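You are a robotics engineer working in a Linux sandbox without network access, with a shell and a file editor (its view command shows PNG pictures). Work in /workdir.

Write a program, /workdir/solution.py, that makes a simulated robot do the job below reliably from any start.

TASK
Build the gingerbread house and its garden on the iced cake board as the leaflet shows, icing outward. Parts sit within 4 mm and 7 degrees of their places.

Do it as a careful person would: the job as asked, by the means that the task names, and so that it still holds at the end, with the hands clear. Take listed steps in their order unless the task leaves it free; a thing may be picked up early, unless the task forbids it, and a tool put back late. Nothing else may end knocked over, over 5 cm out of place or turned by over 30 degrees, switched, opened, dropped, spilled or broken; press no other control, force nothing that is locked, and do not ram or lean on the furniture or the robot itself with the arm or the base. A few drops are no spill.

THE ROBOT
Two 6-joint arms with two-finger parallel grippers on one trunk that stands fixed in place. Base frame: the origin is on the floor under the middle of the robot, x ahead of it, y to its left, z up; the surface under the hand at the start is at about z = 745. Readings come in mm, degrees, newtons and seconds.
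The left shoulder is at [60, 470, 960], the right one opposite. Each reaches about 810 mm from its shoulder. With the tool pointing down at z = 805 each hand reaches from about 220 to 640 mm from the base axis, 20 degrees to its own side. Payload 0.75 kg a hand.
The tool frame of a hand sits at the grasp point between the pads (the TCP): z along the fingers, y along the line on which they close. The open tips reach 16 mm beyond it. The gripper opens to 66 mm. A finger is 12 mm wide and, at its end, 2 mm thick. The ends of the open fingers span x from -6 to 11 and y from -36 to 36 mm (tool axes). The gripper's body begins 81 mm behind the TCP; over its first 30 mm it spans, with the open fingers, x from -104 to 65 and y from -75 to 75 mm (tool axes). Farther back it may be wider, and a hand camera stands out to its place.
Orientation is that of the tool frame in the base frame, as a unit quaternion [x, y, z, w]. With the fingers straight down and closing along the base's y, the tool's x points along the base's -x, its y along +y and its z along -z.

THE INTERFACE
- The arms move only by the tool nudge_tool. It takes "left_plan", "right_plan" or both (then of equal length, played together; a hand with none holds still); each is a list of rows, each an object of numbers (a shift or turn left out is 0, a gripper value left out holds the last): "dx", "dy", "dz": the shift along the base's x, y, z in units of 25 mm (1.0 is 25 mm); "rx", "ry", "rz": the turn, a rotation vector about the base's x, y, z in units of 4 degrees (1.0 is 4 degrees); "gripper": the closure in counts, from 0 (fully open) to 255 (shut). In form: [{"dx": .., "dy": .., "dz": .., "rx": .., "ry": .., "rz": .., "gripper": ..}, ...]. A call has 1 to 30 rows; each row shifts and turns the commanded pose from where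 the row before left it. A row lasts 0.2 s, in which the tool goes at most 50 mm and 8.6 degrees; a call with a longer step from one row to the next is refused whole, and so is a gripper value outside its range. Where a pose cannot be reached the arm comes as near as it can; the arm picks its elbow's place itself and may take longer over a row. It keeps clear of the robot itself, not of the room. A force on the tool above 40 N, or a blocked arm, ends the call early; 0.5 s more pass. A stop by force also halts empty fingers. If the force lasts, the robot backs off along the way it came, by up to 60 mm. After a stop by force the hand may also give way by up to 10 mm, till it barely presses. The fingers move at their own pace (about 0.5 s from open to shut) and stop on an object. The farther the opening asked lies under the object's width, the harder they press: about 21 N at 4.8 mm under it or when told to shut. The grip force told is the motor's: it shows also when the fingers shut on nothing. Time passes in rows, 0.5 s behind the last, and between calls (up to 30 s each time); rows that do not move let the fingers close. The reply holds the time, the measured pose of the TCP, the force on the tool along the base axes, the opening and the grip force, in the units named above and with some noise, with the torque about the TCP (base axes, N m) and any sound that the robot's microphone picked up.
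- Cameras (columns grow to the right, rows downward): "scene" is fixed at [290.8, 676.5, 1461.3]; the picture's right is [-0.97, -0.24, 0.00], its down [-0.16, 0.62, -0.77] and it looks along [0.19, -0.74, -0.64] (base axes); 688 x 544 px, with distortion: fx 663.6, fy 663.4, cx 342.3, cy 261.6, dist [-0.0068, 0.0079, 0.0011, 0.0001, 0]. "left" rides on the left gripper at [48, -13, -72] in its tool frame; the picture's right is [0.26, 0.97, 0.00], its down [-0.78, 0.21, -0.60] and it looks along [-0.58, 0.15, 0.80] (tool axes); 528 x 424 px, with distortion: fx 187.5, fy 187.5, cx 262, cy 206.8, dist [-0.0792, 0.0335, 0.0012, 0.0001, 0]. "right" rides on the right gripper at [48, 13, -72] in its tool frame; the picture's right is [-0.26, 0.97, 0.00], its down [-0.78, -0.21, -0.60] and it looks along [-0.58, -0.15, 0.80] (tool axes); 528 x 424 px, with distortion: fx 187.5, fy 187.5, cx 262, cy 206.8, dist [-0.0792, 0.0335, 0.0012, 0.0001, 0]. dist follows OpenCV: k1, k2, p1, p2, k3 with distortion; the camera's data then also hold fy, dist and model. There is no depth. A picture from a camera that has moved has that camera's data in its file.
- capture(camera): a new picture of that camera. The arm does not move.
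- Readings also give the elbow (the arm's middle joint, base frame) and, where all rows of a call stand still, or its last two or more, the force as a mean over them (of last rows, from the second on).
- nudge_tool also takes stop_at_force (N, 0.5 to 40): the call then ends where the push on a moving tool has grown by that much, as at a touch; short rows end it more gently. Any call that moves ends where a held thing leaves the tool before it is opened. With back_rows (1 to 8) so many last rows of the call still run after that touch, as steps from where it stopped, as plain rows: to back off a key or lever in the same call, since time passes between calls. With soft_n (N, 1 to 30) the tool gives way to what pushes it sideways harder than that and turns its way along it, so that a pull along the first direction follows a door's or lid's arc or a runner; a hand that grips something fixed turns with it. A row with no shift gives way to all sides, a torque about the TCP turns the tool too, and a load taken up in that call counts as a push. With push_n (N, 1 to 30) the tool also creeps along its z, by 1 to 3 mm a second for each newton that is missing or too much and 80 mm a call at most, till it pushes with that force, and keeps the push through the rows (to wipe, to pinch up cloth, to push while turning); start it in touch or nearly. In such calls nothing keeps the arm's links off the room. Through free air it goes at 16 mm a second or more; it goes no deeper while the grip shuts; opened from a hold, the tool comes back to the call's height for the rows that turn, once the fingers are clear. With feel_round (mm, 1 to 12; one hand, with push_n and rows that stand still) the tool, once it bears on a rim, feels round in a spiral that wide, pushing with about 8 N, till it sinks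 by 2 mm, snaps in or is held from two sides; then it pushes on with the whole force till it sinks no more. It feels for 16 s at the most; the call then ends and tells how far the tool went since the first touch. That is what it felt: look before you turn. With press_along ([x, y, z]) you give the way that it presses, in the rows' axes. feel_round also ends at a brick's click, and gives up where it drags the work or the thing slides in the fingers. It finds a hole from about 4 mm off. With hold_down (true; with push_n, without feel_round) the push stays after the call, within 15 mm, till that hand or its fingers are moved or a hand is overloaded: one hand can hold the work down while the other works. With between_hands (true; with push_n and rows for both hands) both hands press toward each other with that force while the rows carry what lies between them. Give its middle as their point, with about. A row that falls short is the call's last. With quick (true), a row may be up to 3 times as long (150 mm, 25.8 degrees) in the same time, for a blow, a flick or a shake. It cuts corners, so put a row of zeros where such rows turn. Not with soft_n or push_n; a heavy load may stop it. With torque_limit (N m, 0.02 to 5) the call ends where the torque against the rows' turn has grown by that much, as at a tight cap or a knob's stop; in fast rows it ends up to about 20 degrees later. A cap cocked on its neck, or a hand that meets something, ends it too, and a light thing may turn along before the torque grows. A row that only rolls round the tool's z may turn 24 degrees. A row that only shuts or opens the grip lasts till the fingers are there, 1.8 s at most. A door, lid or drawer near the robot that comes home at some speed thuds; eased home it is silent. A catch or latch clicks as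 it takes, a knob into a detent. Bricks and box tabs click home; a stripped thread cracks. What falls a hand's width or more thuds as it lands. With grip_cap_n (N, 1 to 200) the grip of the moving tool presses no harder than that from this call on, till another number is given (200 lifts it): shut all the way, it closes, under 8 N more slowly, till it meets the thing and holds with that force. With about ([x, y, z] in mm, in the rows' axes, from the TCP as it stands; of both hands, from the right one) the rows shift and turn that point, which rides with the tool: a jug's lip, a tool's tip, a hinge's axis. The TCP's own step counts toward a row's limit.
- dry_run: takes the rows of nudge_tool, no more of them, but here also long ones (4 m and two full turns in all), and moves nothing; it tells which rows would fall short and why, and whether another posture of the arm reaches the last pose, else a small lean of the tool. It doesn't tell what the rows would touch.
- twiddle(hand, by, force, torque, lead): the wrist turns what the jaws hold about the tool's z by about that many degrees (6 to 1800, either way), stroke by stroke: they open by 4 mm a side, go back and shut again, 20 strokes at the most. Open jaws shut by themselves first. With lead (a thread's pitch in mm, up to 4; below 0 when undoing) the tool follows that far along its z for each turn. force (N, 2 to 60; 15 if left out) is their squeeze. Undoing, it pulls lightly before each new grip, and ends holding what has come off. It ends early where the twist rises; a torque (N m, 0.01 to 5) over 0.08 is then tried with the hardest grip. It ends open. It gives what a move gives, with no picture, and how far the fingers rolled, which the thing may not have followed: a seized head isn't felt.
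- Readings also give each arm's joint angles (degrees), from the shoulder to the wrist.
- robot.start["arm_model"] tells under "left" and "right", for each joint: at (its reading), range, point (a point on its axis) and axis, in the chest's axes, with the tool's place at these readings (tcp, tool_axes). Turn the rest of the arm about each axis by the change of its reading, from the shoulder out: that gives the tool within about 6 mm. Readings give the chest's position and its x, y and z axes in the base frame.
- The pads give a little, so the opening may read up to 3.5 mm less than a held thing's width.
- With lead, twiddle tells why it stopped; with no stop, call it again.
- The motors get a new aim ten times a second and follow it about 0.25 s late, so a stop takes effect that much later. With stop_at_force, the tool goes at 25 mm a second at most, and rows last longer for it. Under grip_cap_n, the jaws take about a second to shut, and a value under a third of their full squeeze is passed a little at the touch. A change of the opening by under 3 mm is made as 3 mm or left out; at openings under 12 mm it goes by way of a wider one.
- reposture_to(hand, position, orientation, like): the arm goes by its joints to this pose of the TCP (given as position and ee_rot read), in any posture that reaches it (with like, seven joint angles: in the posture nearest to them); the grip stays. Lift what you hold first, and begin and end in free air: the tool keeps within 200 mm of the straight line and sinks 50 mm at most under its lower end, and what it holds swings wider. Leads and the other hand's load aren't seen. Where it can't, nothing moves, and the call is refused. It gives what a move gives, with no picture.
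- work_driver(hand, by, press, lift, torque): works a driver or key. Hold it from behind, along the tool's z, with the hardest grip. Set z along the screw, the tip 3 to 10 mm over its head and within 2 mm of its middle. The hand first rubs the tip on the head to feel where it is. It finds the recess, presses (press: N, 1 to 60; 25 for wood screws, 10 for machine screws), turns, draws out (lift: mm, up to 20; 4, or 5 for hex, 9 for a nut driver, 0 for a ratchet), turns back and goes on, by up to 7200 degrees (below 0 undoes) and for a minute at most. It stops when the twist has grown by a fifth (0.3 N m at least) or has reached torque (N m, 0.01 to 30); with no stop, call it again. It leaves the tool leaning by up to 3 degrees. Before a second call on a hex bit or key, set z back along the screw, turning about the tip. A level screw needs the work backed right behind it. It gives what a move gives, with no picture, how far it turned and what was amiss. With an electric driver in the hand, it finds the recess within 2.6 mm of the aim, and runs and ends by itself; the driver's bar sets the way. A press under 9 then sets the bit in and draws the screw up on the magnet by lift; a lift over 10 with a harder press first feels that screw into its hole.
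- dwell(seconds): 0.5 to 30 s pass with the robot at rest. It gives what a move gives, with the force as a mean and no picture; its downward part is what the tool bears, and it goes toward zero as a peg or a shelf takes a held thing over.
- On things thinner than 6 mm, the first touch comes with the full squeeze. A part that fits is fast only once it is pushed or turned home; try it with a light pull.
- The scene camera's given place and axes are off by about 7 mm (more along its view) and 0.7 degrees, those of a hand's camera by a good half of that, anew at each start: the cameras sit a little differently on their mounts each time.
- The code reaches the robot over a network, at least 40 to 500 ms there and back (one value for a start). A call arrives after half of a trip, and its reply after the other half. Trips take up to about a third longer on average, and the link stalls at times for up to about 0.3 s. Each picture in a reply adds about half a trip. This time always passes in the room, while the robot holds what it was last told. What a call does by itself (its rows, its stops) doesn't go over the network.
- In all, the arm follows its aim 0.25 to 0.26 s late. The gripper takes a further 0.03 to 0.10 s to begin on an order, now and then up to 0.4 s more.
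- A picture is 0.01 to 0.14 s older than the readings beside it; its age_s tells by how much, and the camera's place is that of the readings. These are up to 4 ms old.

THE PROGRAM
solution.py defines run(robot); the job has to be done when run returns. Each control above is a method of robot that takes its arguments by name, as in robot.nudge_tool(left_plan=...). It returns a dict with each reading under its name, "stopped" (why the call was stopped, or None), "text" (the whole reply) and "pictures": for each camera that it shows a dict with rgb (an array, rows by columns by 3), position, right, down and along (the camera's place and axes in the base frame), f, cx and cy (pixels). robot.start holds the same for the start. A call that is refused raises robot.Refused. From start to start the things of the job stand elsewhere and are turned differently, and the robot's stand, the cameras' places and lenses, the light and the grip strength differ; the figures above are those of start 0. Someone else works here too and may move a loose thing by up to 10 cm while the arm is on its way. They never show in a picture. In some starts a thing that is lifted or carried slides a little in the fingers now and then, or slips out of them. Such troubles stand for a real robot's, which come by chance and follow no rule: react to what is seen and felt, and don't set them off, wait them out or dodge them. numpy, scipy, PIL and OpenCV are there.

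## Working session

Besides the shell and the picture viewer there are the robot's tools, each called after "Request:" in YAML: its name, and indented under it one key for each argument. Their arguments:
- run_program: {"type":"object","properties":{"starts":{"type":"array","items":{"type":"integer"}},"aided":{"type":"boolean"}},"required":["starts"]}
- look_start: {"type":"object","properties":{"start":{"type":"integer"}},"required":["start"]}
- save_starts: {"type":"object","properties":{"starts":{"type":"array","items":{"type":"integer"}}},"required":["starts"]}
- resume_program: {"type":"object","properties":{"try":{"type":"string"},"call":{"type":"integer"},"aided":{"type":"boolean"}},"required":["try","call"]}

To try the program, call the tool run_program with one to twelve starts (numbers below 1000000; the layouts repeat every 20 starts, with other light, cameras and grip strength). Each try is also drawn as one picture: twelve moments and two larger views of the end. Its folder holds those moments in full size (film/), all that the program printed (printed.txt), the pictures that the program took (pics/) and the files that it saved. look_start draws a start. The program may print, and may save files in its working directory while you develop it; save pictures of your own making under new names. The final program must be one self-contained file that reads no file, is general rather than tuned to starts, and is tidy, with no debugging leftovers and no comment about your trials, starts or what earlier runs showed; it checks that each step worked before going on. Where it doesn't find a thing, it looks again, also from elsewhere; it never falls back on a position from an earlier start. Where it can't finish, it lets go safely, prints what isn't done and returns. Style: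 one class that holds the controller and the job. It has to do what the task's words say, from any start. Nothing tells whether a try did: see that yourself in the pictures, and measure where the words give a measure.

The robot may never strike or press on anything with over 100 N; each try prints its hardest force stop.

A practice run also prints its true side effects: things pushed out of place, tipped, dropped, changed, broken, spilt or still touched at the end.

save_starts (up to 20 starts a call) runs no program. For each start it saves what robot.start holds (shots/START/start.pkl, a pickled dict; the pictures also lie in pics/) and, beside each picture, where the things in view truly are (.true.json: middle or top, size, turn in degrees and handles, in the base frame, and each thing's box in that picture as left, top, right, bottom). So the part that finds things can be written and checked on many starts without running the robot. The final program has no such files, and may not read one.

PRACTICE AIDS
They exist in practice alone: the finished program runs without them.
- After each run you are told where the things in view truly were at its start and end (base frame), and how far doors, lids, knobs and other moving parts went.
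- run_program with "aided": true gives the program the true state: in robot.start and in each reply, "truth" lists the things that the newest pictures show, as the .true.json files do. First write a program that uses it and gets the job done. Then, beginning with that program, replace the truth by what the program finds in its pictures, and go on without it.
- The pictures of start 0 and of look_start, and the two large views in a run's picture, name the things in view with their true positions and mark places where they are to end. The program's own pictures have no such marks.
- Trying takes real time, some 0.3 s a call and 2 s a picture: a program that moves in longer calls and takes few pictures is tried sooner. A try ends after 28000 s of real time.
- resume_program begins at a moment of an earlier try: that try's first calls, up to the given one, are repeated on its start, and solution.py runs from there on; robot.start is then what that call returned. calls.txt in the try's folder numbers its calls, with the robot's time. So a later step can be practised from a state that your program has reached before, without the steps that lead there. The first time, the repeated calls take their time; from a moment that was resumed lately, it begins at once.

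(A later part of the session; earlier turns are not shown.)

```bash
cd /workdir && cat src/h_job.py
```

```text
    # ---- handling

    def holder(self, part):
        return next((arm for arm in self.arms.values() if arm.held is part), None)

    def company(self, part, reach):
        """The part and the things near it."""
        middle = apply(world(part), part.form.middle)
        return [part] + [body for body in self.bodies if body.known and body is not part and body.form is not LEAFLET
                         and not self.holder(body) and box_distance(body.form.box, apply(inv(world(body)), middle)) < reach]

    def confirm(self, arm, part):
        """Looks at a part and its neighbours; one that is not seen where it was is missing."""
        if self.look(arm, self.company(part, 40))[0] is False and not self.holder(part):
            part.known = False
            raise Setback(f"the {part.name} is not where it was")

    def leave(self, arm):
        """Takes the hand out of a tight spot by the way that it came."""
        exit_, arm.exit = arm.exit, None
        if exit_ is not None:
            self.glide(arm, exit_, free=not arm.held)
            self.rest(arm)

    def let_go(self, arm):
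        arm.held = None
        self.set_gap(arm, arm.grasp.width + PLAY)
        arm.exit = backed(world(arm.tool), arm.grasp.depth + 16)
        self.leave(arm)

    def grips(self, arm):
        return max(arm.grasp.width - 5, 1.5) < arm.gap < arm.grasp.width + 3

    def reach_for(self, arm, part, option, grip, press=0.0):
        """Brings the open fingers round a part, by sight, and shuts them on it."""
        def tool(back):
            return backed(world(part) @ option.G, back)

        pinch, standoff = [apply(option.G, PINCH)], option.depth + 14
        if doubt(self.belief, part, arm.tool, pinch) > 3:
            self.watch(arm, self.company(part, 40), part, arm.tool, pinch, good=1.5)
            self.confirm(arm, part)
        self.travel(arm, angles_for(arm, tool(standoff + 6)), option.width + PLAY, self.holder(part) is None)
        self.confirm(arm, part)
        arm.grasp, arm.exit, W = option, tool(standoff + 6), gauge(tool(0), [PINCH])
        self.settle(arm, tool(standoff), W, 1.8)
        self.glide(arm, tool(0))
        self.settle(arm, tool(0), W, 1.1)
        if press:
            self.inch(arm, shifted(tool(0), -Z * press), W, free=False)
        self.set_gap(arm, 0, grip)
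        if not self.grips(arm):
            self.let_go(arm)
            raise Setback(f"the fingers missed the {part.name}")

    def take_over(self, arm, part):
        """Notes that a part now rides with the arm, centred and squared up by its fingers."""
        H = inv(world(arm.tool)) @ world(part)
        by_faces = part.form.slabs and abs(H[1, 1]) > 0.7
        if by_faces:
            H = pose(PINCH) @ pose(R=rot(np.cross(H[:3, 1], Y) * np.sign(H[1, 1]))) @ pose(-PINCH) @ H
        middle = apply(H, part.kind.centre if part.form is LOLLIPOP else apply(inv(H), PINCH) * (X + Z if by_faces else Z))
        set_frame(self.belief, part, shifted(H, -Y * middle[1]), six(1.0, 1.5), arm.tool)
        arm.held, part.seated = part, False

    def check_hold(self, arm, bodies=()):
        """Sees how the part lies in the fingers now."""
        part = arm.held
        if not self.grips(arm):
            raise Setback(f"the {part.name} has slipped out")
        loosen(self.belief, part, six(0.6, 0.8))
        view = self.picture(arm)
        if self.examine(view, [part, *bodies])[0] is False:
            loosen(self.belief, part, six(3, 5))
            self.examine(view, [part])

    def pick(self, part, option):
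        arm = self.arms[option.hand]
        self.reach_for(arm, part, option, part.kind.grip)
        self.take_over(arm, part)
        arm.exit = shifted(world(arm.tool), option.way * option.rise)
        self.leave(arm)
        self.check_hold(arm)

    def hand_over(self, part, option):
        giver, taker = self.holder(part), self.arms[option.hand]
        self.travel(giver, angles_for(giver, option.meeting @ inv(part.T)))
        self.check_hold(giver)
        self.reach_for(taker, part, option, part.kind.grip)
        self.take_over(taker, part)
        taker.exit = None
        self.let_go(giver)
        self.check_hold(taker)

    def set_down(self, part, option):
        """Lays a sweet down for the time being."""
        arm = self.holder(part)
        self.travel(arm, angles_for(arm, shifted(option.T, Z * 34) @ inv(part.T)))
        self.check_hold(arm, self.company(part, 120)[1:])
        arm.exit = world(arm.tool)
        self.glide(arm, shifted(option.T, Z * 4) @ inv(part.T))
        self.inch(arm, shifted(option.T, -Z) @ inv(part.T), free=False)
        hang(self.belief, part, None)
        loosen(self.belief, part, six(2, 4))
        self.let_go(arm)

    def misplacement(self, part, place):
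        """How far a part's keys lie from a place on the board, and by what angle it is turned from it."""
        D = inv(world(self.board) @ place) @ world(part)
        D = min((inv(turn) @ D for turn in symmetries(part.kind)), key=lambda T: -np.trace(T))
        angle = np.linalg.norm(rotvec(D[:3, :3])) if part.form.slabs else np.arccos(min(D[2, 2], 1))
        return np.linalg.norm(apply(D, part.kind.keys) - part.kind.keys, axis=1).max(), angle

    def put(self, part, option):
        """Lowers a part into its place under the eyes of both hand cameras, and lets it go there."""
        arm, kind = self.holder(part), part.kind
        spotter, seat = self.other(arm), option.seat
        way = seat[:3, :3] @ kind.way

        def tool(height, aside=0):
            return world(self.board) @ shifted(seat, way * height + aside) @ inv(part.T)

        def height():
            return np.mean((apply(inv(world(self.board)) @ world(part), kind.keys) - apply(seat, kind.keys)) @ way)

        def sight():
            self.rest(arm)
            found = [self.examine(view, [part] + base) for view in [self.picture(arm), self.picture(spotter)]]
            if not any(verdicts[1] for verdicts in found):
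                self.board.known = False
                raise Setback("the board is not where it was")

        def lower(to, aside, W, push):
            """Goes down in steps till the part is at that height or holds the tool back by push."""
            aim, end = height(), to - push * (to <= 0)
            while aim > end and height() - aim < push - 1:
                aim = max(min(aim, height()) - (5 if aim - height() > -2 and aim < start - 3 else 3.5), end)
                self.inch(arm, tool(aim, aside), W, free=False)
            return height() < to + 2.5

        self.travel(arm, angles_for(arm, tool(kind.clear + 22)))
        base = [self.board] + [body for body in self.company(part, kind.clear + 90)[1:] if body.seated]
        self.check_hold(arm, base)
        arm.exit = tool(kind.clear + 22)
        self.glide(arm, tool(kind.clear + 9))
        self.rest(arm)
        way_in = [s for rise in (0, kind.clear) for s in hand_solids(arm.hand, tool(rise), 30)]
        self.watch(spotter, [part] + base, part, self.board, kind.keys, way_in)
        gates = sorted({kind.clear, kind.engage}, reverse=True)
        for attempt in range(6):
            aside = np.cross(way, self.rng.normal(0, 0.8 * (attempt > 1), 3))
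            for gate, to in zip(gates, [kind.engage + 5] * (len(gates) - 1) + [kind.drop]):
                sight()
                W = gauge(world(arm.tool), apply(part.T, kind.keys), world(self.board)[:3, :3] @ way)
                self.settle(arm, tool(gate + 3, aside), W, 0.85)
                start = height()
                if not lower(to, aside, W, 7):
                    break
            else:
                loosen(self.belief, part, six(0.8, 1.0))
                sight()
                if self.misplacement(part, shifted(seat, way * kind.drop))[0] < 2.8:
                    break
            self.glide(arm, shifted(world(arm.tool), world(self.board)[:3, :3] @ way * max(gate + 6 - height(), 3)), 6, free=False)
            gates = [each for each in gates if each <= gate]
            loosen(self.belief, part, six(1.0, 1.5))
            loosen(self.belief, self.board, six([1, 1, 0], [0, 0, 0.5]))
        else:
            raise Setback(f"the {part.name} does not go in")
        hang(self.belief, part, self.board)
        part.T, part.seated = shifted(part.T, -way * kind.drop), True
        self.let_go(arm)
        loosen(self.belief, part, six(1.2, 1.5))
        loosen(self.belief, self.board, six([0.6, 0.6, 0], [0, 0, 0.3]))
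        sight()
        shift, turn = self.misplacement(part, seat)
        if shift > 3.2 or turn > 5.5 * DEG:
            raise Setback(f"the {part.name} does not sit in its place")
        part.place = option.place

    def pull_board(self, goal):
        """Slides the empty board to a pose, holding it by a pair of its beads."""
        for _ in range(4):
            start, things, grasps = world(self.board), crowd(self.solids([self.board]) + BOUNDS), bead_grasps(self.rng)
            shift, turn = apart(start, goal)
            if shift < 15 and turn < 5 * DEG:
                return
            end = between(start, goal, min(1, 125 / shift))
            skew = np.abs(np.cross(grasps.lever @ start[:3, :3].T, unit(end[:3, 3] - start[:3, 3]))[:, 2])
            offers = [make_offer(arm, HANDLE, grasps, start[None], Z, 0) for arm in self.arms.values()]
            for offer in offers:
                offer.cost = offer.cost + strain(offer.arm, end @ grasps.G) + skew / 30
            options = [o for offer in offers for o in free_options(offer, things, 6)
                       if slack(hand_solids(o.hand, end @ o.G, 30), things) > 0]
            if not options:
                return
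            option = min(options, key=lambda o: o.cost)
            arm = self.arms[option.hand]
            self.reach_for(arm, self.board, option, 200, press=2.5)
            grasp = inv(world(self.board)) @ world(arm.tool)
            self.glide(arm, shifted(end @ grasp, -Z * 1.5), free=False)
            moved = world(arm.tool) @ inv(grasp)
            self.board.T = flat(*moved[:2, 3], yaw_of(moved), start[2, 3])
            loosen(self.belief, self.board, six([5, 5, 0], [0, 0, 3]))
            self.let_go(arm)
            self.glide(arm, backed(world(arm.tool), 25), 15)
            self.confirm(arm, self.board)

    # ---- planning

    def give_offers(self, kind, grasps, T, arms=None):
        """Each arm's offer to bring a part to its seat at pose T."""
        way = T[:3, :3] @ kind.way
        seats = shifted(T, way * kind.drop) @ symmetries(kind)
        return [make_offer(arm, kind, grasps, seats, way, kind.clear + 22) for arm in arms or self.arms.values()]

    def take_offers(self, kind, grasps, T, seated=False):
        """Each arm's offer to take up a part that has pose T, maybe in a seat on the board."""
        way, rise = (T[:3, :3] @ kind.way, kind.clear + 22) if seated else (Z, 34)
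        return [make_offer(arm, kind, grasps, T[None], way, rise) for arm in self.arms.values()]

    def held_grasp(self, arm):
        return Record(hand=arm.hand, G=inv(arm.held.T), width=arm.grasp.width, depth=arm.grasp.depth, cost=0)

    def stopover(self, part, gives, things, keep_off=()):
        """Options that lay a sweet down where it can be taken up with one of the grasps that give it, if any are named."""
        kind, arm, turns = part.kind, self.holder(part), symmetries(part.kind)
        grasps = gathered(kind, [self.held_grasp(arm)]) if arm else sample_grasps(kind, self.rng, 1200)
        onward = [(self.arms[hand], gathered(kind, [o for o in gives if o.hand == hand])) for hand in {o.hand for o in gives}]
        spots = []
        for T in resting_poses(kind, world(self.board), self.front, things, self.rng, keep_off):
            offers = [make_offer(taker, kind, later, T @ turns, Z, 34) for taker, later in onward]
            spots.append((min([offer.cost.min() for offer in offers] or [abs(T[1, 3] + 200) / 200]), T, offers))
        takes, best = [] if arm else self.take_offers(kind, grasps, world(part)), None
        for cost, T, offers in sorted(spots, key=lambda spot: spot[0])[:60]:
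            limit = best[-1].cost if best else np.inf
            if cost > limit - 1.5:
                break
            cost = min([o.cost for offer in offers for o in free_options(offer, things, 3)] or [np.inf if offers else cost])
            if cost < limit:
                lays = [make_offer(giver, kind, grasps, T @ turns, Z, 34) for giver in ([arm] if arm else self.arms.values())]
                plan = cheapest([[None, o] for o in free_options(lays[0], things, 3)] if arm else
                                [direct_options(take, lay, things, limit - cost) for take, lay in zip(takes, lays)])
                if plan:
                    plan[-1].cost += cost
                    best = cheapest([best, plan])
        if best:
            vars(best[-1]).update(place=None, seat=None, cost=best[-1].cost + STOPOVER_COST)
        return best

    def free_places(self, name):
        return [place for place in dict(STEPS)[name] if not any(part.place is place for part in self.parts(name))]

    def plan(self, part, place):
        """Options that bring a part to a place on the board, or nearer to it: one to take it, and one for each grasp after that."""
        kind, board, arm = part.kind, world(self.board), self.holder(part)
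        things, grasps = crowd(self.solids([part]) + BOUNDS), sample_grasps(kind, self.rng)
        offers = self.give_offers(kind, grasps, board @ place)
        if arm:
            takes = [self.held_grasp(arm)]
            plan = cheapest([None, o] for o in free_options(self.give_offers(kind, gathered(kind, takes), board @ place, [arm])[0], things))
        else:
            takes = self.take_offers(kind, grasps, world(part), part.seated)
            plan = cheapest(direct_options(take, give, things) for take, give in zip(takes, offers))
        if cost_of(plan) > 5.5:
            gives = [o for offer in offers for o in free_options(offer, things)]
            if kind.form.slabs or kind.form is STICK:
                takes = takes if arm else [o for offer in takes for o in free_options(offer, things)]
                plan = cheapest([plan, relay_options(self.arms, kind, takes, gives, things, self.rng)])
            elif gives and (not plan or part.stopovers < 2):
                plan = cheapest([plan, self.stopover(part, gives, things)])
        if plan and not hasattr(plan[-1], "place"):
            T = inv(board) @ plan[-1].T
            plan[-1].place, plan[-1].seat = place, shifted(T, -T[:3, :3] @ kind.way * kind.drop)
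        return plan

    def carry_out(self, part, plan):
        if not plan:
            raise Setback(f"no grasp brings the {part.name} to its place")
        if not self.holder(part):
            self.pick(part, plan[0])
        for option in plan[1:]:
            if option.hand != self.holder(part).hand:
                self.hand_over(part, option)
        part.stopovers += plan[-1].place is None
        if plan[-1].seat is None:
            self.set_down(part, plan[-1])
        else:
            self.put(part, plan[-1])

    def access(self, board, name, place):
        """What the cheapest grasp costs that gives a part into a place last of its step, with the board at that pose."""
        built = [solid(BOARD, board)] + [s for s in self.solids() if s.form is LEAFLET]
        for step, places in STEPS[:[step for step, _ in STEPS].index(name) + 1]:
            built += [solid(KINDS[step].form, board @ other) for other in places if other is not place]
        offers = self.give_offers(KINDS[name], sample_grasps(KINDS[name], self.rng, 1000), board @ place)
        return min([o.cost for offer in offers for o in free_options(offer, crowd(built), 4, 60)] or [np.inf])

    def working_pose(self):
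        """The pose nearest to the board's own, toward the robot, in which all places are within easy reach."""
        start = world(self.board)
        fixed = crowd([s for s in self.solids([self.board]) if s.body.name.endswith(("rack", "board", "leaflet"))], -np.inf)
        tasks = [(name, place) for name, places in STEPS[4:] for place in places]
        best, least = start, np.inf
        for pull in np.r_[0, np.arange(40, start[0, 3] - self.front - 55, 30)]:
            ways = [shifted(start, (-pull, pull * slant, 0)) for slant in (0, 0.1, -0.1, 0.2, -0.2, 0.35, -0.35)]
            room = [min(slack([solid(BOARD, between(start, T, share))], fixed, 14) for share in (0.3, 0.65, 1)) for T in ways]
            if pull and max(room) < 3:
                break
            board, worst = ways[int(np.argmax(room))], 0
            for task in list(tasks):
                cost = self.access(board, *task)
                if cost > worst:
                    worst, tasks = cost, [task] + [other for other in tasks if other is not task]
                if worst >= least:
                    break
            if worst < least - 0.3 or not np.isfinite(least):
                best, least = board, worst
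            if least < EASY:
                break
        return best

    # ---- the job

    def fetch_board(self):
        """Brings the board within reach, having laid aside the sweets that are in its way."""
        start, goal = world(self.board), self.working_pose()
        lane = [solid(BOARD, between(start, goal, share)) for share in (0.35, 0.7, 1)]
        for part in self.bodies:
            if part.known and part.kind and part.parent is None and goal is not start \
                    and slack([solid(part.form, world(part), margin=12)], crowd(lane, -np.inf)) < 0:
                others = self.solids([part]) + BOUNDS
                plan = self.stopover(part, [], crowd(others), lane)
                if plan:
                    self.carry_out(part, plan)
        self.pull_board(goal)

    def recover(self):
        """Frees the hands after a setback and finds what is missing."""
        for arm in self.arms.values():
            if arm.held and not self.grips(arm):
                hang(self.belief, arm.held, None)
                arm.held.known, arm.held = False, None
            if arm.exit is not None and not arm.held:
                self.set_gap(arm, arm.grasp.width + PLAY)
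            self.leave(arm)
        self.find_missing()

    def next_task(self):
        """The part and the place that are due, or None."""
        for name, _ in STEPS:
            parts, free = self.parts(name), self.free_places(name)
            if free:
                if len(free) > 1 and name not in self.orders:
                    self.orders[name] = max(free, key=lambda place: self.access(world(self.board), name, place))
                part = min((part for part in parts if part.place is None),
                           key=lambda part: (not self.holder(part), not part.seated, not part.known))
                return part, self.orders[name] if len(free) > 1 else free[0]
        return None
```

```bash
cd /workdir && cat src/f_plan.py src/fb_route.py
```

```text
# ---------------------------------------------------------------- planning
# A grasp is the tool's pose in the part's frame. An option is a grasp by one hand at one pose of the part.

PINCH = np.array([4.3, 0, 11.0])  # the middle of the finger tips' contact, in the tool's frame
PLAY = 9.0  # how much wider than a part the fingers open
HANDOVER_COST, STOPOVER_COST = 2.0, 1.0
EASY = 3.5  # the cost of a grasp that is still at ease


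def crowd(solids, floor=TABLE):
    return Record(solids=solids, floor=floor, Ti=np.array([inv(s.T) for s in solids]).reshape(-1, 4, 4),
                  boxes=np.array([s.form.box for s in solids]).reshape(-1, 2, 3).transpose(1, 0, 2))


def slack(movers, things, enough=4.0):
    """By how much the movers keep more than their margins from the table and the things, up to enough."""
    least = enough
    for mover in movers:
        form = mover.form
        least = min(least, np.min(form.balls[:, :3] @ mover.T[2, :3] - form.balls[:, 3]) + mover.T[2, 3] - things.floor - mover.margin)
        T = things.Ti @ mover.T
        rough = box_distance(things.boxes, T[:, :3, :3] @ form.middle + T[:, :3, 3]) - form.radius - mover.margin
        for k in np.argsort(rough):
            if least < -12 or rough[k] >= least:
                break
            least = room_between(things.solids[k].form, form, T[k], least + mover.margin) - mover.margin
    return least


def strain(arm, tools):
    """What it costs an arm to take tool poses: nothing at ease, and infinitely much out of reach."""
    spare = leeway(inverse(arm.hand, tools) - arm.errors[:6]) / DEG
    cost = np.sum(np.square(np.maximum(1 - spare / [10, 8, 22, 25, 22, 12], 0)) * [1, 1, 2.5, 1, 2, 1], -1)
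    return np.where(spare.min(-1) > 0, cost, np.inf)


def grasp_set(kind, touch, across, along, width, depth, cost):
    """Grasps that touch there, close across and point along; each has a width, a depth to back out of and a cost."""
    G, ones = poses(touch, across, along) @ pose(-PINCH), np.ones(len(along))
    lever = G[:, :3, :3] @ PINCH + G[:, :3, 3] - kind.centre
    return Record(G=G, width=width * ones, depth=depth * ones, lever=lever, cost=cost + np.linalg.norm(lever, axis=1) / 120)


def chosen(grasps, keep):
    return Record(**{name: values[keep] for name, values in vars(grasps).items()})


def gathered(kind, options):
    """The grasps of some options, each at its option's cost."""
    G, width, depth, cost = (np.array([getattr(o, name) for o in options]) for name in ("G", "width", "depth", "cost"))
    return grasp_set(kind, G[:, :3, :3] @ PINCH + G[:, :3, 3], G[:, :3, 1], G[:, :3, 2], width, depth, cost)


def signs(rng, count):
    return rng.choice((-1.0, 1.0), (count, 1))


def face_grasps(kind, rng, count):
    def within(x, z):
        return distance(kind.form, grasps.G[:, :3, :3] @ (x, 0, z) + grasps.G[:, :3, 3]) < -1

    along = unit(rng.normal(size=(12 * count, 3)) * [1, 0, 1])
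    grasps = grasp_set(kind, rng.uniform(*kind.form.box, along.shape) * [1, 0, 1], signs(rng, len(along)) * Y, along, kind.width, 0, 0)
    grasps = chosen(grasps, within(4, 15) & ~within(4, -40))
    grasps = chosen(grasps, np.flatnonzero(within(-0.5, 14) & within(9, 14) & within(4, 7))[:count])
    inner = np.array([within(x, z) for z in range(-35, 6, 5) for x in (0.2 * z - 4, 12 - 0.2 * z)])
    grasps.depth = 55.0 - 5 * (np.argmax(np.r_[inner, np.ones((1, len(grasps.G)))], 0) // 2)
    grasps.cost += 0.12 * np.sum(~inner[-6:], 0) + grasps.depth / 100
    return grasps


def sample_grasps(kind, rng, count=2500):
    """Random grasps of a kind of part."""
    if kind.form.slabs:
        return face_grasps(kind, rng, count)
    across = unit(rng.normal(size=(count, 3)) * [1, 1, 0.55 if kind.form is LOLLIPOP else 0])
    side = unit(np.cross(across, Z))
    if kind.form is STICK:
        lean = rng.uniform(-1, 1, (count, 1))
        along = side * np.cos(lean) + Z * np.sin(lean)
        return grasp_set(kind, rng.uniform(-45, 45, (count, 1)) * Z - along * 1.5, across, along, kind.width, 6 / np.cos(lean[:, 0]) + 8, 0)
    lean = rng.uniform(-1.6, 1.6, (count, 1))
    along = side * np.sin(lean) + np.cross(side, across) * -np.cos(lean)
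    grasps = grasp_set(kind, kind.centre + along * 0.5, across, along, kind.width, 16, np.square(across[:, 2]) * 2)
    return chosen(grasps, np.abs(across[:, 2]) < 0.72)


def symmetries(kind):
    """The turns of a part that leave it as it is."""
    if kind.form.slabs:
        return np.array([flat(0, 0, angle, 0) for angle in ((0,) if kind.colour == "ginger" else (0, np.pi))])
    spins = np.array([flat(0, 0, angle, 0) for angle in np.arange(30) * 12 * DEG])
    return np.r_[spins, spins @ pose(R=rot(X * np.pi))] if kind.form is STICK else spins


def backed(tool, by):
    return shifted(tool, -tool[..., :3, 2] * np.asarray(by)[..., None])


def make_offer(arm, kind, grasps, T, way, rise):
    """The costs for an arm of the grasps on a part at each of the poses T, from which it is to rise along way."""
    tools = T[:, None] @ grasps.G
    cost = np.max([strain(arm, t) for t in (tools, shifted(tools, way * rise), backed(tools, grasps.depth + 14))], 0)
    torque = np.linalg.norm(np.cross(grasps.lever @ T[:, :3, :3].transpose(0, 2, 1), way), axis=-1)
    cost = cost + grasps.cost + 0.8 * (1 + tools[..., 2, 2]) + torque / 70
    lowest = np.min([tools[..., 2, :] @ (x, y, z, 1) for x, z in ((0, 15), (9, 15)) for y in (-13, 13)]
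                    + [tools[..., 2, :] @ (x, y, -81, 1) for x in (-24, 24) for y in (-75, 75)], 0)
    cost = np.where(lowest > TABLE + 1, cost, np.inf)
    return Record(arm=arm, kind=kind, grasps=grasps, T=T, way=way, rise=rise, tools=tools, cost=cost, checked={})


def clearance_cost(offer, turn, g, things):
    """What the nearness of other things adds to the cost of an option."""
    if (turn, g) not in offer.checked:
        hand, grasps, tool = offer.arm.hand, offer.grasps, offer.tools[turn, g]
        wide, back = grasps.width[g] + PLAY, grasps.depth[g] + 14
        least = 4.0
        for T, gap in ((tool, wide), (backed(tool, back), wide), (backed(tool, back / 2), wide),
                       (shifted(tool, offer.way * offer.rise), grasps.width[g]), (shifted(tool, offer.way * offer.rise / 2), grasps.width[g])):
            least = slack(hand_solids(hand, T, gap) + arm_solids(hand, inverse(hand, T))[:1], things, least)
            if least < 0:
                break
        if least >= 0:
            least = min(least, room_between(PALMS[hand], offer.kind.form, inv(grasps.G[g]), 10) - 6)
        offer.checked[turn, g] = np.square(1 - least / 4) * 1.2 if least >= 0 else np.inf
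    return offer.checked[turn, g]


def option(offer, turn, g, cost):
    grasps = offer.grasps
    return Record(hand=offer.arm.hand, G=grasps.G[g], width=grasps.width[g], depth=grasps.depth[g], T=offer.T[turn],
                  way=offer.way, rise=offer.rise, cost=cost)


def families(cost, tools, lever):
    """The usable options in families of like grasps, the cheapest first; of each family, ever dearer members."""
    turn, g = np.nonzero(np.isfinite(cost))
    order = np.argsort(cost[turn, g])
    turn, g = turn[order], g[order]
    traits = np.c_[tools[turn, g, :3, 2] * 2.6, tools[turn, g, :3, 1] * 0.8, lever[g] / 45].round().astype(int)
    _, first, family = np.unique((traits + 8) @ 16 ** np.arange(9), return_index=True, return_inverse=True)
    for k in np.argsort(first):
        members = np.flatnonzero(family == k)
        members = members[np.unique(np.geomspace(1, len(members), 9).astype(int)) - 1]
        yield list(zip(turn[members], g[members]))


def free_options(offer, things, wanted=40, tried=120):
    """A varied choice of an offer's options that touch nothing, cheapest first."""
    found = []
    for family in itertools.islice(families(offer.cost, offer.tools, offer.grasps.lever), tried):
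        for turn, g in family:
            if np.isfinite(clearance_cost(offer, turn, g, things)):
                found.append(option(offer, turn, g, offer.cost[turn, g] + clearance_cost(offer, turn, g, things)))
                break
        if len(found) == wanted:
            break
    return sorted(found, key=lambda o: o.cost)


def direct_options(take, give, things, limit=np.inf):
    """The cheapest pair of options found that take and give a part with one grasp, or None."""
    cost, best = take.cost + give.cost, None
    for family in itertools.islice(families(cost, give.tools, give.grasps.lever), 100):
        for turn, g in family:
            if cost[turn, g] < limit - 0.1 and np.isfinite(clearance_cost(take, 0, g, things)):
                total = cost[turn, g] + clearance_cost(take, 0, g, things) + clearance_cost(give, turn, g, things)
                if total < limit:
                    limit, best = total, [option(take, 0, g, 0), option(give, turn, g, total)]
    return best


def cost_of(plan):
    return plan[-1].cost if plan else np.inf


def cheapest(plans):
    return min(plans, key=cost_of, default=None)


def resting_poses(kind, board, front, things, rng, keep_off=(), count=500):
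    """Poses in which a sweet may lie clear of all things, on the board or on the table behind its front."""
    found, standing = [], crowd([s for s in things.solids if s.form is not BOARD], -np.inf)
    for x, y, yaw in rng.uniform((front + 20, -420, -np.pi), (600, 330, np.pi), (count, 3)):
        T = flat(x, y, yaw) @ lying_poses(kind.form)[0]
        if slack([solid(kind.form, T, margin=25)], crowd(keep_off, -np.inf)) < 0:
            continue
        if np.all(np.abs(apply(inv(board) @ T, kind.form.balls[:, :3])[:, :2]) < BOARD.box[1, :2] - 12):
            T = shifted(T, Z * (BOARD_TOP - TABLE))
            if slack([solid(kind.form, T, margin=15)], standing) > 0 and distance(BEADS, apply(inv(board) @ T, kind.form.balls[:, :3])).min() > 8:
                found.append(T)
        elif slack([solid(kind.form, T, margin=20)], crowd(things.solids, -np.inf)) > 0:
            found.append(T)
    return found


def bead_grasps(rng, count=600):
    """Grasps of the board by one of its long pairs of beads, with the finger tips down on the icing."""
    lean = rng.uniform(-1.05, 1.05, (count, 1))
    touch = signs(rng, count) * X * 46 + rng.uniform(12, 52, (count, 1)) * Y + (4.5 * np.cos(lean) + 4.7 * np.abs(np.sin(lean))) * Z
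    return grasp_set(HANDLE, touch, signs(rng, count) * X, np.sin(lean) * Y - np.cos(lean) * Z, HANDLE.width, 14, 0)


def hands_fit(first, second):
    """Whether the second hand can take a part that the first one holds, and the first one can leave it then."""
    tips = [apply(o.G, PINCH) for o in (first, second)]
    if first.G[:3, 2] @ second.G[:3, 2] > 0.6 or np.linalg.norm(tips[0] - tips[1]) < 16:
        return False
    for still, mover in ((first, second), (second, first)):
        things = crowd(hand_solids(still.hand, still.G, still.width + PLAY), -np.inf)
        for back in (0, mover.depth + 14):
            movers = hand_solids(mover.hand, backed(mover.G, back), mover.width + PLAY)
            if slack(movers[2:], things, 15) < 15 or slack(movers[:2], things, 5) < 5:
                return False
    return True


def meeting_pose(arms, first, second, things, rng, count=3000):
    """A pose of the part in free air at which both hands have their grasps with ease, or None."""
    T = np.tile(np.eye(4), (count, 1, 1))
    T[:, :3, :3] = Rotation.random(count, random_state=rng).as_matrix()
    T[:, :3, 3] = rng.uniform((320, -90, 930), (450, 90, 1040), (count, 3)) - T[:, :3, :3] @ apply(second.G, PINCH)
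    cost = 0
    for o in (first, second):
        cost = cost + strain(arms[o.hand], T @ o.G) + strain(arms[o.hand], backed(T @ o.G, o.depth + 45)) + (1 + (T @ o.G)[:, 2, 2]) ** 2
    for k in np.argsort(cost)[:12]:
        if np.isfinite(cost[k]):
            hands = [hand_solids(o.hand, T[k] @ o.G, 66) for o in (first, second)]
            limbs = [arm_solids(o.hand, inverse(o.hand, T[k] @ o.G)) for o in (first, second)]
            if min(slack(sum(hands + limbs, []), things, 25), slack(limbs[0], crowd(limbs[1] + hands[1]), 25),
                   slack(limbs[1], crowd(hands[0]), 25)) >= 25:
                return T[k]
    return None


def relay_options(arms, kind, takes, gives, things, rng):
    """The cheapest chain of options found that passes a part from hand to hand, once or twice, or None."""
    def link(first, second):
        if hands_fit(first, second):
            return meeting_pose(arms, first, second, things, rng)
        return None

    pairs = sorted(itertools.product(takes, gives), key=lambda p: p[0].cost + p[1].cost + HANDOVER_COST * (p[0].hand == p[1].hand))
    grasps, tried = sample_grasps(kind, rng, 400), 0
    for first, last in pairs:
        chain_ = [first, last]
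        if first.hand == last.hand:
            tried += 1
            if tried > 8:
                continue
            other = HANDS[first.hand == "left"]
            facing = np.maximum(grasps.G[:, :3, 2] @ first.G[:3, 2], grasps.G[:, :3, 2] @ last.G[:3, 2])
            middles = (Record(hand=other, G=grasps.G[g], width=grasps.width[g], depth=grasps.depth[g])
                       for g in np.argsort(grasps.cost + 3 * np.maximum(facing, -0.1))[:40])
            chain_.insert(1, next((m for m in middles if hands_fit(first, m) and hands_fit(m, last)
                                   and room_between(PALMS[other], kind.form, inv(m.G), 10) > 6), None))
            if chain_[1] is None:
                continue
        meetings = [link(a, b) for a, b in zip(chain_, chain_[1:])]
        if all(T is not None for T in meetings):
            chain_ = [first] + [Record(**vars(o), meeting=T) for o, T in zip(chain_[1:], meetings)]
            chain_[-1].cost += first.cost + HANDOVER_COST * len(meetings)
            return chain_
    return None


# ---------------------------------------------------------------- routes and viewpoints

# The robot's stand, and the end of the table that belongs to other work.
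BOUNDS = [solid(shape(hulls=[block(*box, 400)]), np.eye(4)) for box in ((-200, 185, -700, 700, 0, 845), (200, 900, -1200, -640, 700, 810))]
UNKNOWN = [solid(shape(hulls=[block(*box, 400)]), np.eye(4)) for box in ((240, 900, -640, 520, 700, 885), (690, 950, -450, 400, 700, 1010))]


def carried_solids(arm, q):
    """An arm at readings q with what it holds."""
    q = true_angles(arm, q)
    tool = forward(arm.hand, q) @ arm.tool.T
    held = [solid(arm.held.form, tool @ arm.held.T, arm.held.colour, arm.held)] if arm.held else []
    return held + hand_solids(arm.hand, tool, arm.gap) + arm_solids(arm.hand, q)


def stride(hand, q0, q1):
    """About how far the hand's farthest points go between two sets of joint angles."""
    shift, turn = apart(forward(hand, q0), forward(hand, q1))
    return max(shift + 110 * turn, 130 * np.abs(q1 - q0).max())


def find_route(arm, goal, things, rng, keep=16.0):
    """Joint angles from where the arm is to the goal, between which it moves freely, or None."""
    def room(q):
        return slack(carried_solids(arm, q), things, 45)

    def free(a, b):
        length, s = stride(arm.hand, nodes[a], nodes[b]) * 1.15, 0.0
        while s < length:
            need = min([keep] + [spare - 1.5 + 0.22 * way for end, spare in enumerate(ends) for k, way in ((a, s), (b, length - s)) if k == end])
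            over = room(nodes[a] + (nodes[b] - nodes[a]) * s / length) - need
            if over < 0:
                return False
            s += over + max(need / 2, 4)
        return True

    nodes = [arm.q, goal]
    ends = [room(q) for q in nodes]
    if ends[1] < -1:
        return None
    for tool in [forward(arm.hand, q) for q in nodes]:
        toward = unit((SHOULDER[arm.hand] - tool[:3, 3]) * [1, 1, 0])
        moves = [Z * 45, Z * 90, Z * 150, Z * 90 + toward * 50, Z * 160 + toward * 90, -tool[:3, 2] * 45, Z * 50 - tool[:3, 2] * 80]
        nodes += [inverse(arm.hand, shifted(tool, move)) for move in moves]
    for _ in range(24):
        q = nodes[0] + (goal - nodes[0]) * rng.uniform(0, 1) + rng.normal(0, 12 * DEG, 6)
        nodes.append(q - rng.uniform(0, 35 * DEG) * np.array([0, 1, -0.4, 0, 0, 0]))
    nodes = nodes[:2] + [q for q in nodes[2:] if leeway(q).min() > 0 and room(q) > keep]
    lengths = np.array([[stride(arm.hand, a, b) + 40 for a in nodes] for b in nodes])
    cleared = set()
    for _ in range(70):
        before = dijkstra(lengths, indices=1, return_predecessors=True)[1]
        if before[0] < 0:
            break
        path = [0]
        while path[-1] != 1:
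            path.append(before[path[-1]])
        for a, b in zip(path, path[1:]):
            if (a, b) not in cleared and not free(a, b):
                lengths[a, b] = lengths[b, a] = np.inf
                break
            cleared.add((a, b))
        else:
            return [nodes[k] for k in path[1:]]
    return None


def viewpoints(arm, target, rng, near=130, far=330, count=1500):
    """Readings at which the arm's camera has the target point in sight, with what each costs, cheapest first."""
    azimuth, rise, roll = rng.uniform((-np.pi, 15 * DEG, -np.pi), (np.pi, 80 * DEG, np.pi), (count, 3)).T
    reach = rng.uniform(near, far, count)
    out = np.c_[np.cos(azimuth) * np.cos(rise), np.sin(azimuth) * np.cos(rise), np.sin(rise)]
    along = unit(rng.normal(0, 0.2, (count, 3)) - out)
    side = unit(np.cross(along, Z))
    down = np.cross(along, side) * np.cos(roll)[:, None] + side * np.sin(roll)[:, None]
    tools = poses(target + out * reach[:, None], down, along) @ inv(arm.camera.T)
    q = inverse(arm.hand, tools) - arm.errors[:6]
    cost = strain(arm, tools) + reach / 150 + 0.25 * np.abs(q - arm.q) @ [1, 1, 1, 1, 1, 0.7]
    return [(q[k], cost[k]) for k in np.argsort(cost) if np.isfinite(cost[k])]


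def clearness(view, scene, points):
    """How well a view shows each of some points, from 0 to 1."""
    sight = points - view.T[:3, 3]
    reach = np.linalg.norm(sight, axis=1)
    free = inside(view, project(view, points), 14) & (first_hit(view, scene, unit(sight))[0] > reach - 12)
    return free * np.clip(1.8 - reach / view.K[0, 0] / 1.6, 0, 1)


def foreseen_doubt(belief, view, bodies, scene, f, other, points):
    """The doubt that would be left between two frames after a picture from the view."""
    view.T = world(view.frame)
    groups = [edges for edges in (visible_edges(view, body, scene, 7) for body in bodies) if len(edges.uv) > 2]
    kept = belief.P
    if groups:
        for edges in groups:
            edges.found, edges.merit = edges.uv, np.ones(len(edges.uv))
        J = np.concatenate([relative_sensitivity(belief, edges.body, view.frame) for edges in groups])
        H, PJ = block_diag(*[edge_equations(view, edges, 1.5)[0] for edges in groups]), belief.P @ J.T
        belief.P = kept - PJ @ np.linalg.solve(H @ J @ PJ + np.eye(len(H)), H) @ PJ.T
    left = doubt(belief, f, other, points)
    belief.P = kept
    return left
```

```bash
cd /workdir && cat hooks.py exp.py t25.py build.py; cut -c1-260 boot.py; cat vw.py | head -40; ls runs
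```

```text
# ======== development hooks (never in the final file)
import pickle, time, traceback
np.set_printoptions(precision=1,suppress=True,linewidth=190)
LOG=open('log.txt','w'); VIEWS=[]; CLOCK=[0.0]; DEPTH=[0,0]
def log(*a): print('%6.1f'%CLOCK[0]+' '*DEPTH[0],*a,file=LOG,flush=True)
class Spy:
    def __init__(s,r): s.r=r; s.start=r.start; s.Refused=r.Refused; s.n=0; s.truth=r.start.get('truth')
    def __getattr__(s,name):
        def call(**k):
            o=getattr(s.r,name)(**k); s.n+=1; CLOCK[0]=o.get('time_s',CLOCK[0]); s.truth=o.get('truth')
            if o.get('stopped'): log('STOPPED',o['stopped'])
            for l in o['text'].split('\n'):
                if not l.startswith(('time_s','left','right','chest','taken')): log('TEXT',l[:300])
            s.last=o if 'time_s' in o else getattr(s,'last',None)
            return o
        return call
def brief(x):
    if isinstance(x,Record): return getattr(x,'name',None) or getattr(x,'hand','?')
    if isinstance(x,list): return '['+','.join(brief(y) for y in x[:3])+']'
    if isinstance(x,np.ndarray): return str(x[:3,3]) if x.shape==(4,4) else ''
    return '%.3g'%x if isinstance(x,float) else str(x)[:12]
def trace(name):
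    f=getattr(Builder,name)
    def g(self,*a,**k):
        log(f'#{self.robot.n}',name,*[brief(x) for x in a]); DEPTH[0]+=1; t=time.process_time()
        try: return f(self,*a,**k)
        finally:
            DEPTH[0]-=1
            if time.process_time()-t>2 and name in('plan','watch','travel','survey','working_pose','overlook'): log('(%s took %.1fs cpu)'%(name,time.process_time()-t))
    setattr(Builder,name,g)
_glide=Builder.glide
def glide(self,arm,T,*a,**k):
    d=apart(world(arm.tool),T)[0]; n=self.robot.n; _glide(self,arm,T,*a,**k); W=world(arm.tool)
    log('glide %s %.1f n%d miss'%(arm.hand[0],d,self.robot.n-n),W[:3,3]-T[:3,3],'%.1fdeg'%(apart(W,T)[1]/DEG),'F',np.round(self.reply[arm.hand+'_contact_force']),'gap',arm.gap); DEPTH[1]=0
def glide_(self,*a,**k): DEPTH[1]=1; glide(self,*a,**k)
Builder.glide=glide_
_inch=Builder.inch
def inch(self,arm,T,*a,**k):
    _inch(self,arm,T,*a,**k); W=world(arm.tool)
    if not DEPTH[1]: log('inch',arm.hand[0],W[:3,3],'miss',W[:3,3]-T[:3,3],'F',np.round(self.reply[arm.hand+'_contact_force']),'gap',arm.gap)
Builder.inch=inch
_gap=Builder.set_gap
def set_gap(self,arm,gap,cap=200): _gap(self,arm,gap,cap); log('gap',arm.hand[0],gap,'->',arm.gap,'grip',self.reply[arm.hand+'_grasp_force'])
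Builder.set_gap=set_gap
NV=[0]
def keep_view(self,view):
    cam=next((h for h,a in self.arms.items() if a.camera is view.frame),'scene')
    d=dict(jpg=cv2.imencode('.png',view.rgb.astype('uint8'))[1],K=view.K,dist=view.dist,T=view.T,cam=cam,truth=self.robot.truth,call=self.robot.n,
        bodies=[(b.name,world(b)) for b in self.bodies if b.known],arms={h:(world(a.tool),a.gap,true_angles(a,a.q)) for h,a in self.arms.items()})
    with open('views.pkl','ab') as f: pickle.dump(d,f)
    NV[0]+=1; return 'V%d %s'%(NV[0]-1,cam[0])
def true_off(self,b):
    t=self.robot.truth or []; B=[x for x in t if x['name']=='iced cake board']; c=apply(world(b),b.form.middle)
    t=[x for x in t if b.name.split()[0][:4] in x['name'] and np.linalg.norm(x['centre']-c)<22]
    if not(t and B): return ''
    B=flat(*B[0]['centre'][:2],B[0]['yaw']*DEG,758)@b.goal; m=b.form.middle
    return 'ERR %s'%(apply(inv(world(self.board)@b.goal),c)-apply(inv(B),t[0]['centre']))
_examine=Builder.examine
def examine(self,view,bodies,*a,**k):
    before=[inv(world(view.frame))@world(b) for b in bodies]; r=_examine(self,view,bodies,*a,**k); s=[]
    for b,T,v in zip(bodies,before,r):
        if b.sighting[1]>=10: s.append('%s %d/%d%s %.1f'%(b.name[:9],*b.sighting,'' if v else '!',np.linalg.norm(apply(inv(view.T)@world(b),b.form.middle)-apply(T,b.form.middle))))
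    log(keep_view(self,view),'; '.join(s))
    b=bodies[0]
    if getattr(b,'goal',None) is not None:
        e=offset(b.goal,inv(world(self.board))@world(b)); log('   off place',e[:3],e[3:]/DEG,'doubt %.1f'%doubt(self.belief,b,self.board,b.kind.keys),true_off(self,b))
    return r
Builder.examine=examine
_put=Builder.put
def put(self,part,option,*a,**k):
    part.goal=option.seat
    try: return _put(self,part,option,*a,**k)
    finally: part.goal=None
Builder.put=put
def show_plan(p):
    if p: log('PLAN',' '.join('held' if o is None else '%s@%s tilt %.0f depth %.0f'%(o.hand[0],apply(o.G,PINCH).round(),np.arccos(-(getattr(o,'T',np.eye(4))@o.G)[2,2])/DEG,o.depth) for o in p),'cost %.1f'%p[-1].cost,'' if p[-1].place is not None else 'stopover at %s'%p[-1].T[:3,3])
_carry=Builder.carry_out
def carry_out(self,part,p): show_plan(p); return _carry(self,part,p)
Builder.carry_out=carry_out
_init=Setback.__init__
def _sb(self,*a): _init(self,*a); log('SETBACK',*a)
Setback.__init__=_sb
for n in 'plan pick hand_over put set_down watch travel retire survey recover fetch_board working_pose pull_board return_board find_missing overlook'.split():
    if hasattr(Builder,n): trace(n)

def find_missing(self):
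    for b in self.bodies:
        if not b.known:
            log('STUB refind',b.name); b.known=True; b.lost=getattr(b,'lost',0)+1
            if b.lost>2: raise RuntimeError('lost '+b.name)
            if b.parent is None: loosen(self.belief,b,six([4,4,1],[1,1,3]))
Builder.find_missing=find_missing
def run(robot):
    b=Builder(Spy(robot)); s=boot(b); fails=0
    try:
        for a in b.arms.values(): b.retire(a)
        log(keep_view(b,b.picture()),'survey')
        pts=np.array([(x,y,TABLE+15.) for x in range(270,740,40) for y in range(-590,420,40)]); w=np.ones(len(pts))
        for k in range(4):
            v=b.overlook(pts,w); log(keep_view(b,v),'survey left',w.mean().round(2),(w>.5).mean().round(2))
            b.examine(v,[x for x in b.bodies if x.form is not LEAFLET])
        for k in range(3):
            try: b.fetch_board(); break
            except Setback: b.recover()
        tries={}
        while fails<25:
            try:
                for name,places in list(STEPS):
                    if not b.parts(name): STEPS.remove((name,places))
                task=b.next_task()
                if task is None: break
                k=tries[id(task[1])]=tries.get(id(task[1]),0)+1
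                if k>4:
                    if b.holder(task[0]): break
                    log('SKIP',task[0].name); task[0].place=task[1]; continue
                b.carry_out(task[0],b.plan(*task))
            except Setback:
                fails+=1
                for k in range(3):
                    try: b.recover(); break
                    except Setback: pass
        for a in b.arms.values(): b.retire(a)
    except Exception: log(traceback.format_exc())
    print('layout',s,'fails',fails,'placed',sum(x.place is not None for x in b.bodies),'calls',b.robot.n,'cpu %.0f'%time.process_time())
"finder on the start's scene picture"
from dev import *
import time,t12
ims=[]
for n in map(int,sys.argv[1:]):
    st=pickle.load(open(f'/workdir/shots/{n}/start.pkl','rb')); b=Builder(Record(start=st)); v=make_view(st['pictures']['scene']); v.frame=b.overseer; t0=time.process_time(); out=[]; L=[]
    tp=b.try_pose
    def spy(*a): r=tp(*a); L.append('%d/%d'%r); return r
    b.try_pose=spy; pts=[]
    for x in b.bodies:
        if any(x is o for o in b.missing()):
            L.clear(); d=b.seek(v,x); pts+=d
            out.append(x.name[:3]+('+' if x.known else '-')+(' '.join(L[:3]) if L else '?%d'%len(d)))
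    print(n,'%.0fs'%(time.process_time()-t0),' | '.join(out),flush=True)
    im=draw(v,[(s.form,s.T) for s in b.solids()],1)
    for u in project(v,np.array(pts)) if pts else []: cv2.circle(im,tuple(map(int,u)),11,(255,0,255),1)
    ims.append(cv2.putText(im,str(n),(5,20),0,.7,(0,255,255),2))
mont(ims[:4],'v/o.png',2)
import glob,sys
def source(extra=()): return ''.join(open(f).read() for f in sorted(glob.glob('/workdir/src/*.py'))+list(extra))
if __name__=='__main__':
    s=source(sys.argv[1:]); compile(s,'solution.py','exec'); open('/workdir/solution.py','w').write(s); print(len(s.splitlines()),'lines')
LAYOUTS={(506, -51): {'s': 0, 'B': [[0.998, 0.07, 0.0, 506.0], [-0.07, 0.998, 0.0, -51.0], [0.0, 0.0, 1.0, 758.0]], 'parts': [('wall', [[0.208, 0.978, 0.0, 429.0], [-0.978, 0.208, 0.0, 231.0], [0.0, 0.0, 1.0, 753.0]]), ('wall', [[0.208, 0.978, 0.0, 480.0], [-0
def boot(self):
    "aided stand-in for the finder"
    t=[t for t in self.robot.start['truth'] if t['name']=='iced cake board'][0]; L=LAYOUTS[tuple(map(int,t['centre'][:2]))]
    def M(a): T=np.r_[a,[[0,0,0,1]]]; return pose(T[:3,3],Rotation.from_matrix(T[:3,:3]).as_matrix())
    def add(name,T,sigma,form,colour,parent=None,kind=None):
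        b=new_frame(self.belief,T if parent is None else inv(world(parent))@T,sigma,parent,name=name,form=form,colour=colour,kind=kind,known=True,place=None,seated=False,stopovers=0); self.bodies.append(b); return b
    self.board=add('board',M(L['B']),six([2,2,1],[0,0,1]),BOARD,'icing'); H={}
    for (n,(form,items)),T in zip(HOLDERS.items(),L['racks']):
        r=add(n,M(T),six([2,2,.3],[0,0,1]),form,'wood')
        for k,_ in items: H[k]=r
    add('leaflet',M(L['racks'][3]),six(0,0),LEAFLET,'white')
    for n,T in L['parts']:
        k=KINDS[n]; add(n,M(T),six([1,.5,.3],[1,.2,.3]) if n in H else six([1,1,1],[1,1,0]),k.form,k.colour,H.get(n),kind=k)
    self.front=min(apply(world(b),b.form.balls[:,:3])[:,0].min() for b in self.bodies)
    return L['s']
"usage: vw.py run idx... -> v/o.png with belief overlays"
from dev import *
FORMS={'board':BOARD,'leaflet':LEAFLET,**{n:f for n,(f,_) in HOLDERS.items()},**{n:k.form for n,k in KINDS.items()}}
def load(run):
    V=[]
    with open(f'/workdir/runs/{run}/views.pkl','rb') as f:
        while 1:
            try: V.append(pickle.load(f))
            except EOFError: return V
def toview(d):
    rgb=cv2.imdecode(d['jpg'],1).astype('float32'); return Record(rgb=rgb,tones=tone(cv2.GaussianBlur(rgb,(0,0),.7)),maps={},K=d['K'],dist=d['dist'],T=d['T'],cam=d['cam'])
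def scene_of(d):
    b=new_belief(); B=[new_frame(b,T,six(0,0),name=n,form=FORMS[n],colour=KINDS[n].colour if n in KINDS else 'icing' if n=='board' else 'wood') for n,T in d['bodies']]
    S=[solid(x.form,x.T,x.colour,x) for x in B]
    for h,(T,gap,q) in d['arms'].items(): S+=hand_solids(h,T,gap)+arm_solids(h,q)
    return B,S
def overlay(d,focus=None,size=130,s=3):
    v=toview(d); B,S=scene_of(d); im=cv2.resize(v.rgb[...,::-1].astype('uint8'),None,fx=s,fy=s,interpolation=cv2.INTER_CUBIC)
    for b in B:
        if b.name=='leaflet': continue
        e=visible_edges(v,b,S)
        if len(e.uv)<3: continue
        measure_edges(v,e,2.5); good=(e.merit>.2)&(np.abs(misses(v,e)[0])<1.3)
        for u,g in zip(e.uv,good): cv2.circle(im,tuple(map(int,(u+.5)*s)),1,(255,255,0) if g else (255,0,255),-1)
    if focus:
        c=[b for b in B if b.name.startswith(focus.rstrip('12'))][-1 if focus[-1]=='2' else 0]; u=project(v,apply(c.T,c.form.middle))[0]
        x,y=[int(np.clip(u[k]-size,0,v.rgb.shape[1-k]-2*size)*s) for k in(0,1)]; im=im[y:y+2*size*s,x:x+2*size*s]
    return im
if __name__=='__main__':
    ims=[]; cache={}; run=None; focus=None; size=100; cols=3
    for a in sys.argv[1:]:
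        if '_start' in a: run=a; V=load(a)
        elif a[0]=='@': focus=a[1:] or None
        elif a[0]=='s': size=int(a[1:])
        elif a[0]=='c': cols=int(a[1:])
        else: im=overlay(V[int(a)],focus,size); im=cv2.resize(im,None,fx=1500/cols/im.shape[1],fy=1500/cols/im.shape[1],interpolation=cv2.INTER_AREA); cv2.putText(im,a,(5,20),0,.6,(0,255,255),2); ims.append(im)
    mont(ims,'/workdir/v/o.png',cols)
002_start1
003_start0
004_start0
005_start12
005_start6
005_start9
006_start12
006_start19
006_start6
006_start9
007_start0
007_start14
007_start3
007_start9
008_start0
008_start5
008_start9
009_start9
010_start0
010_start5
010_start9
011_start16
011_start5
011_start9
012_start16
012_start5
012_start9
013_start0
013_start1
013_start14
013_start9
```

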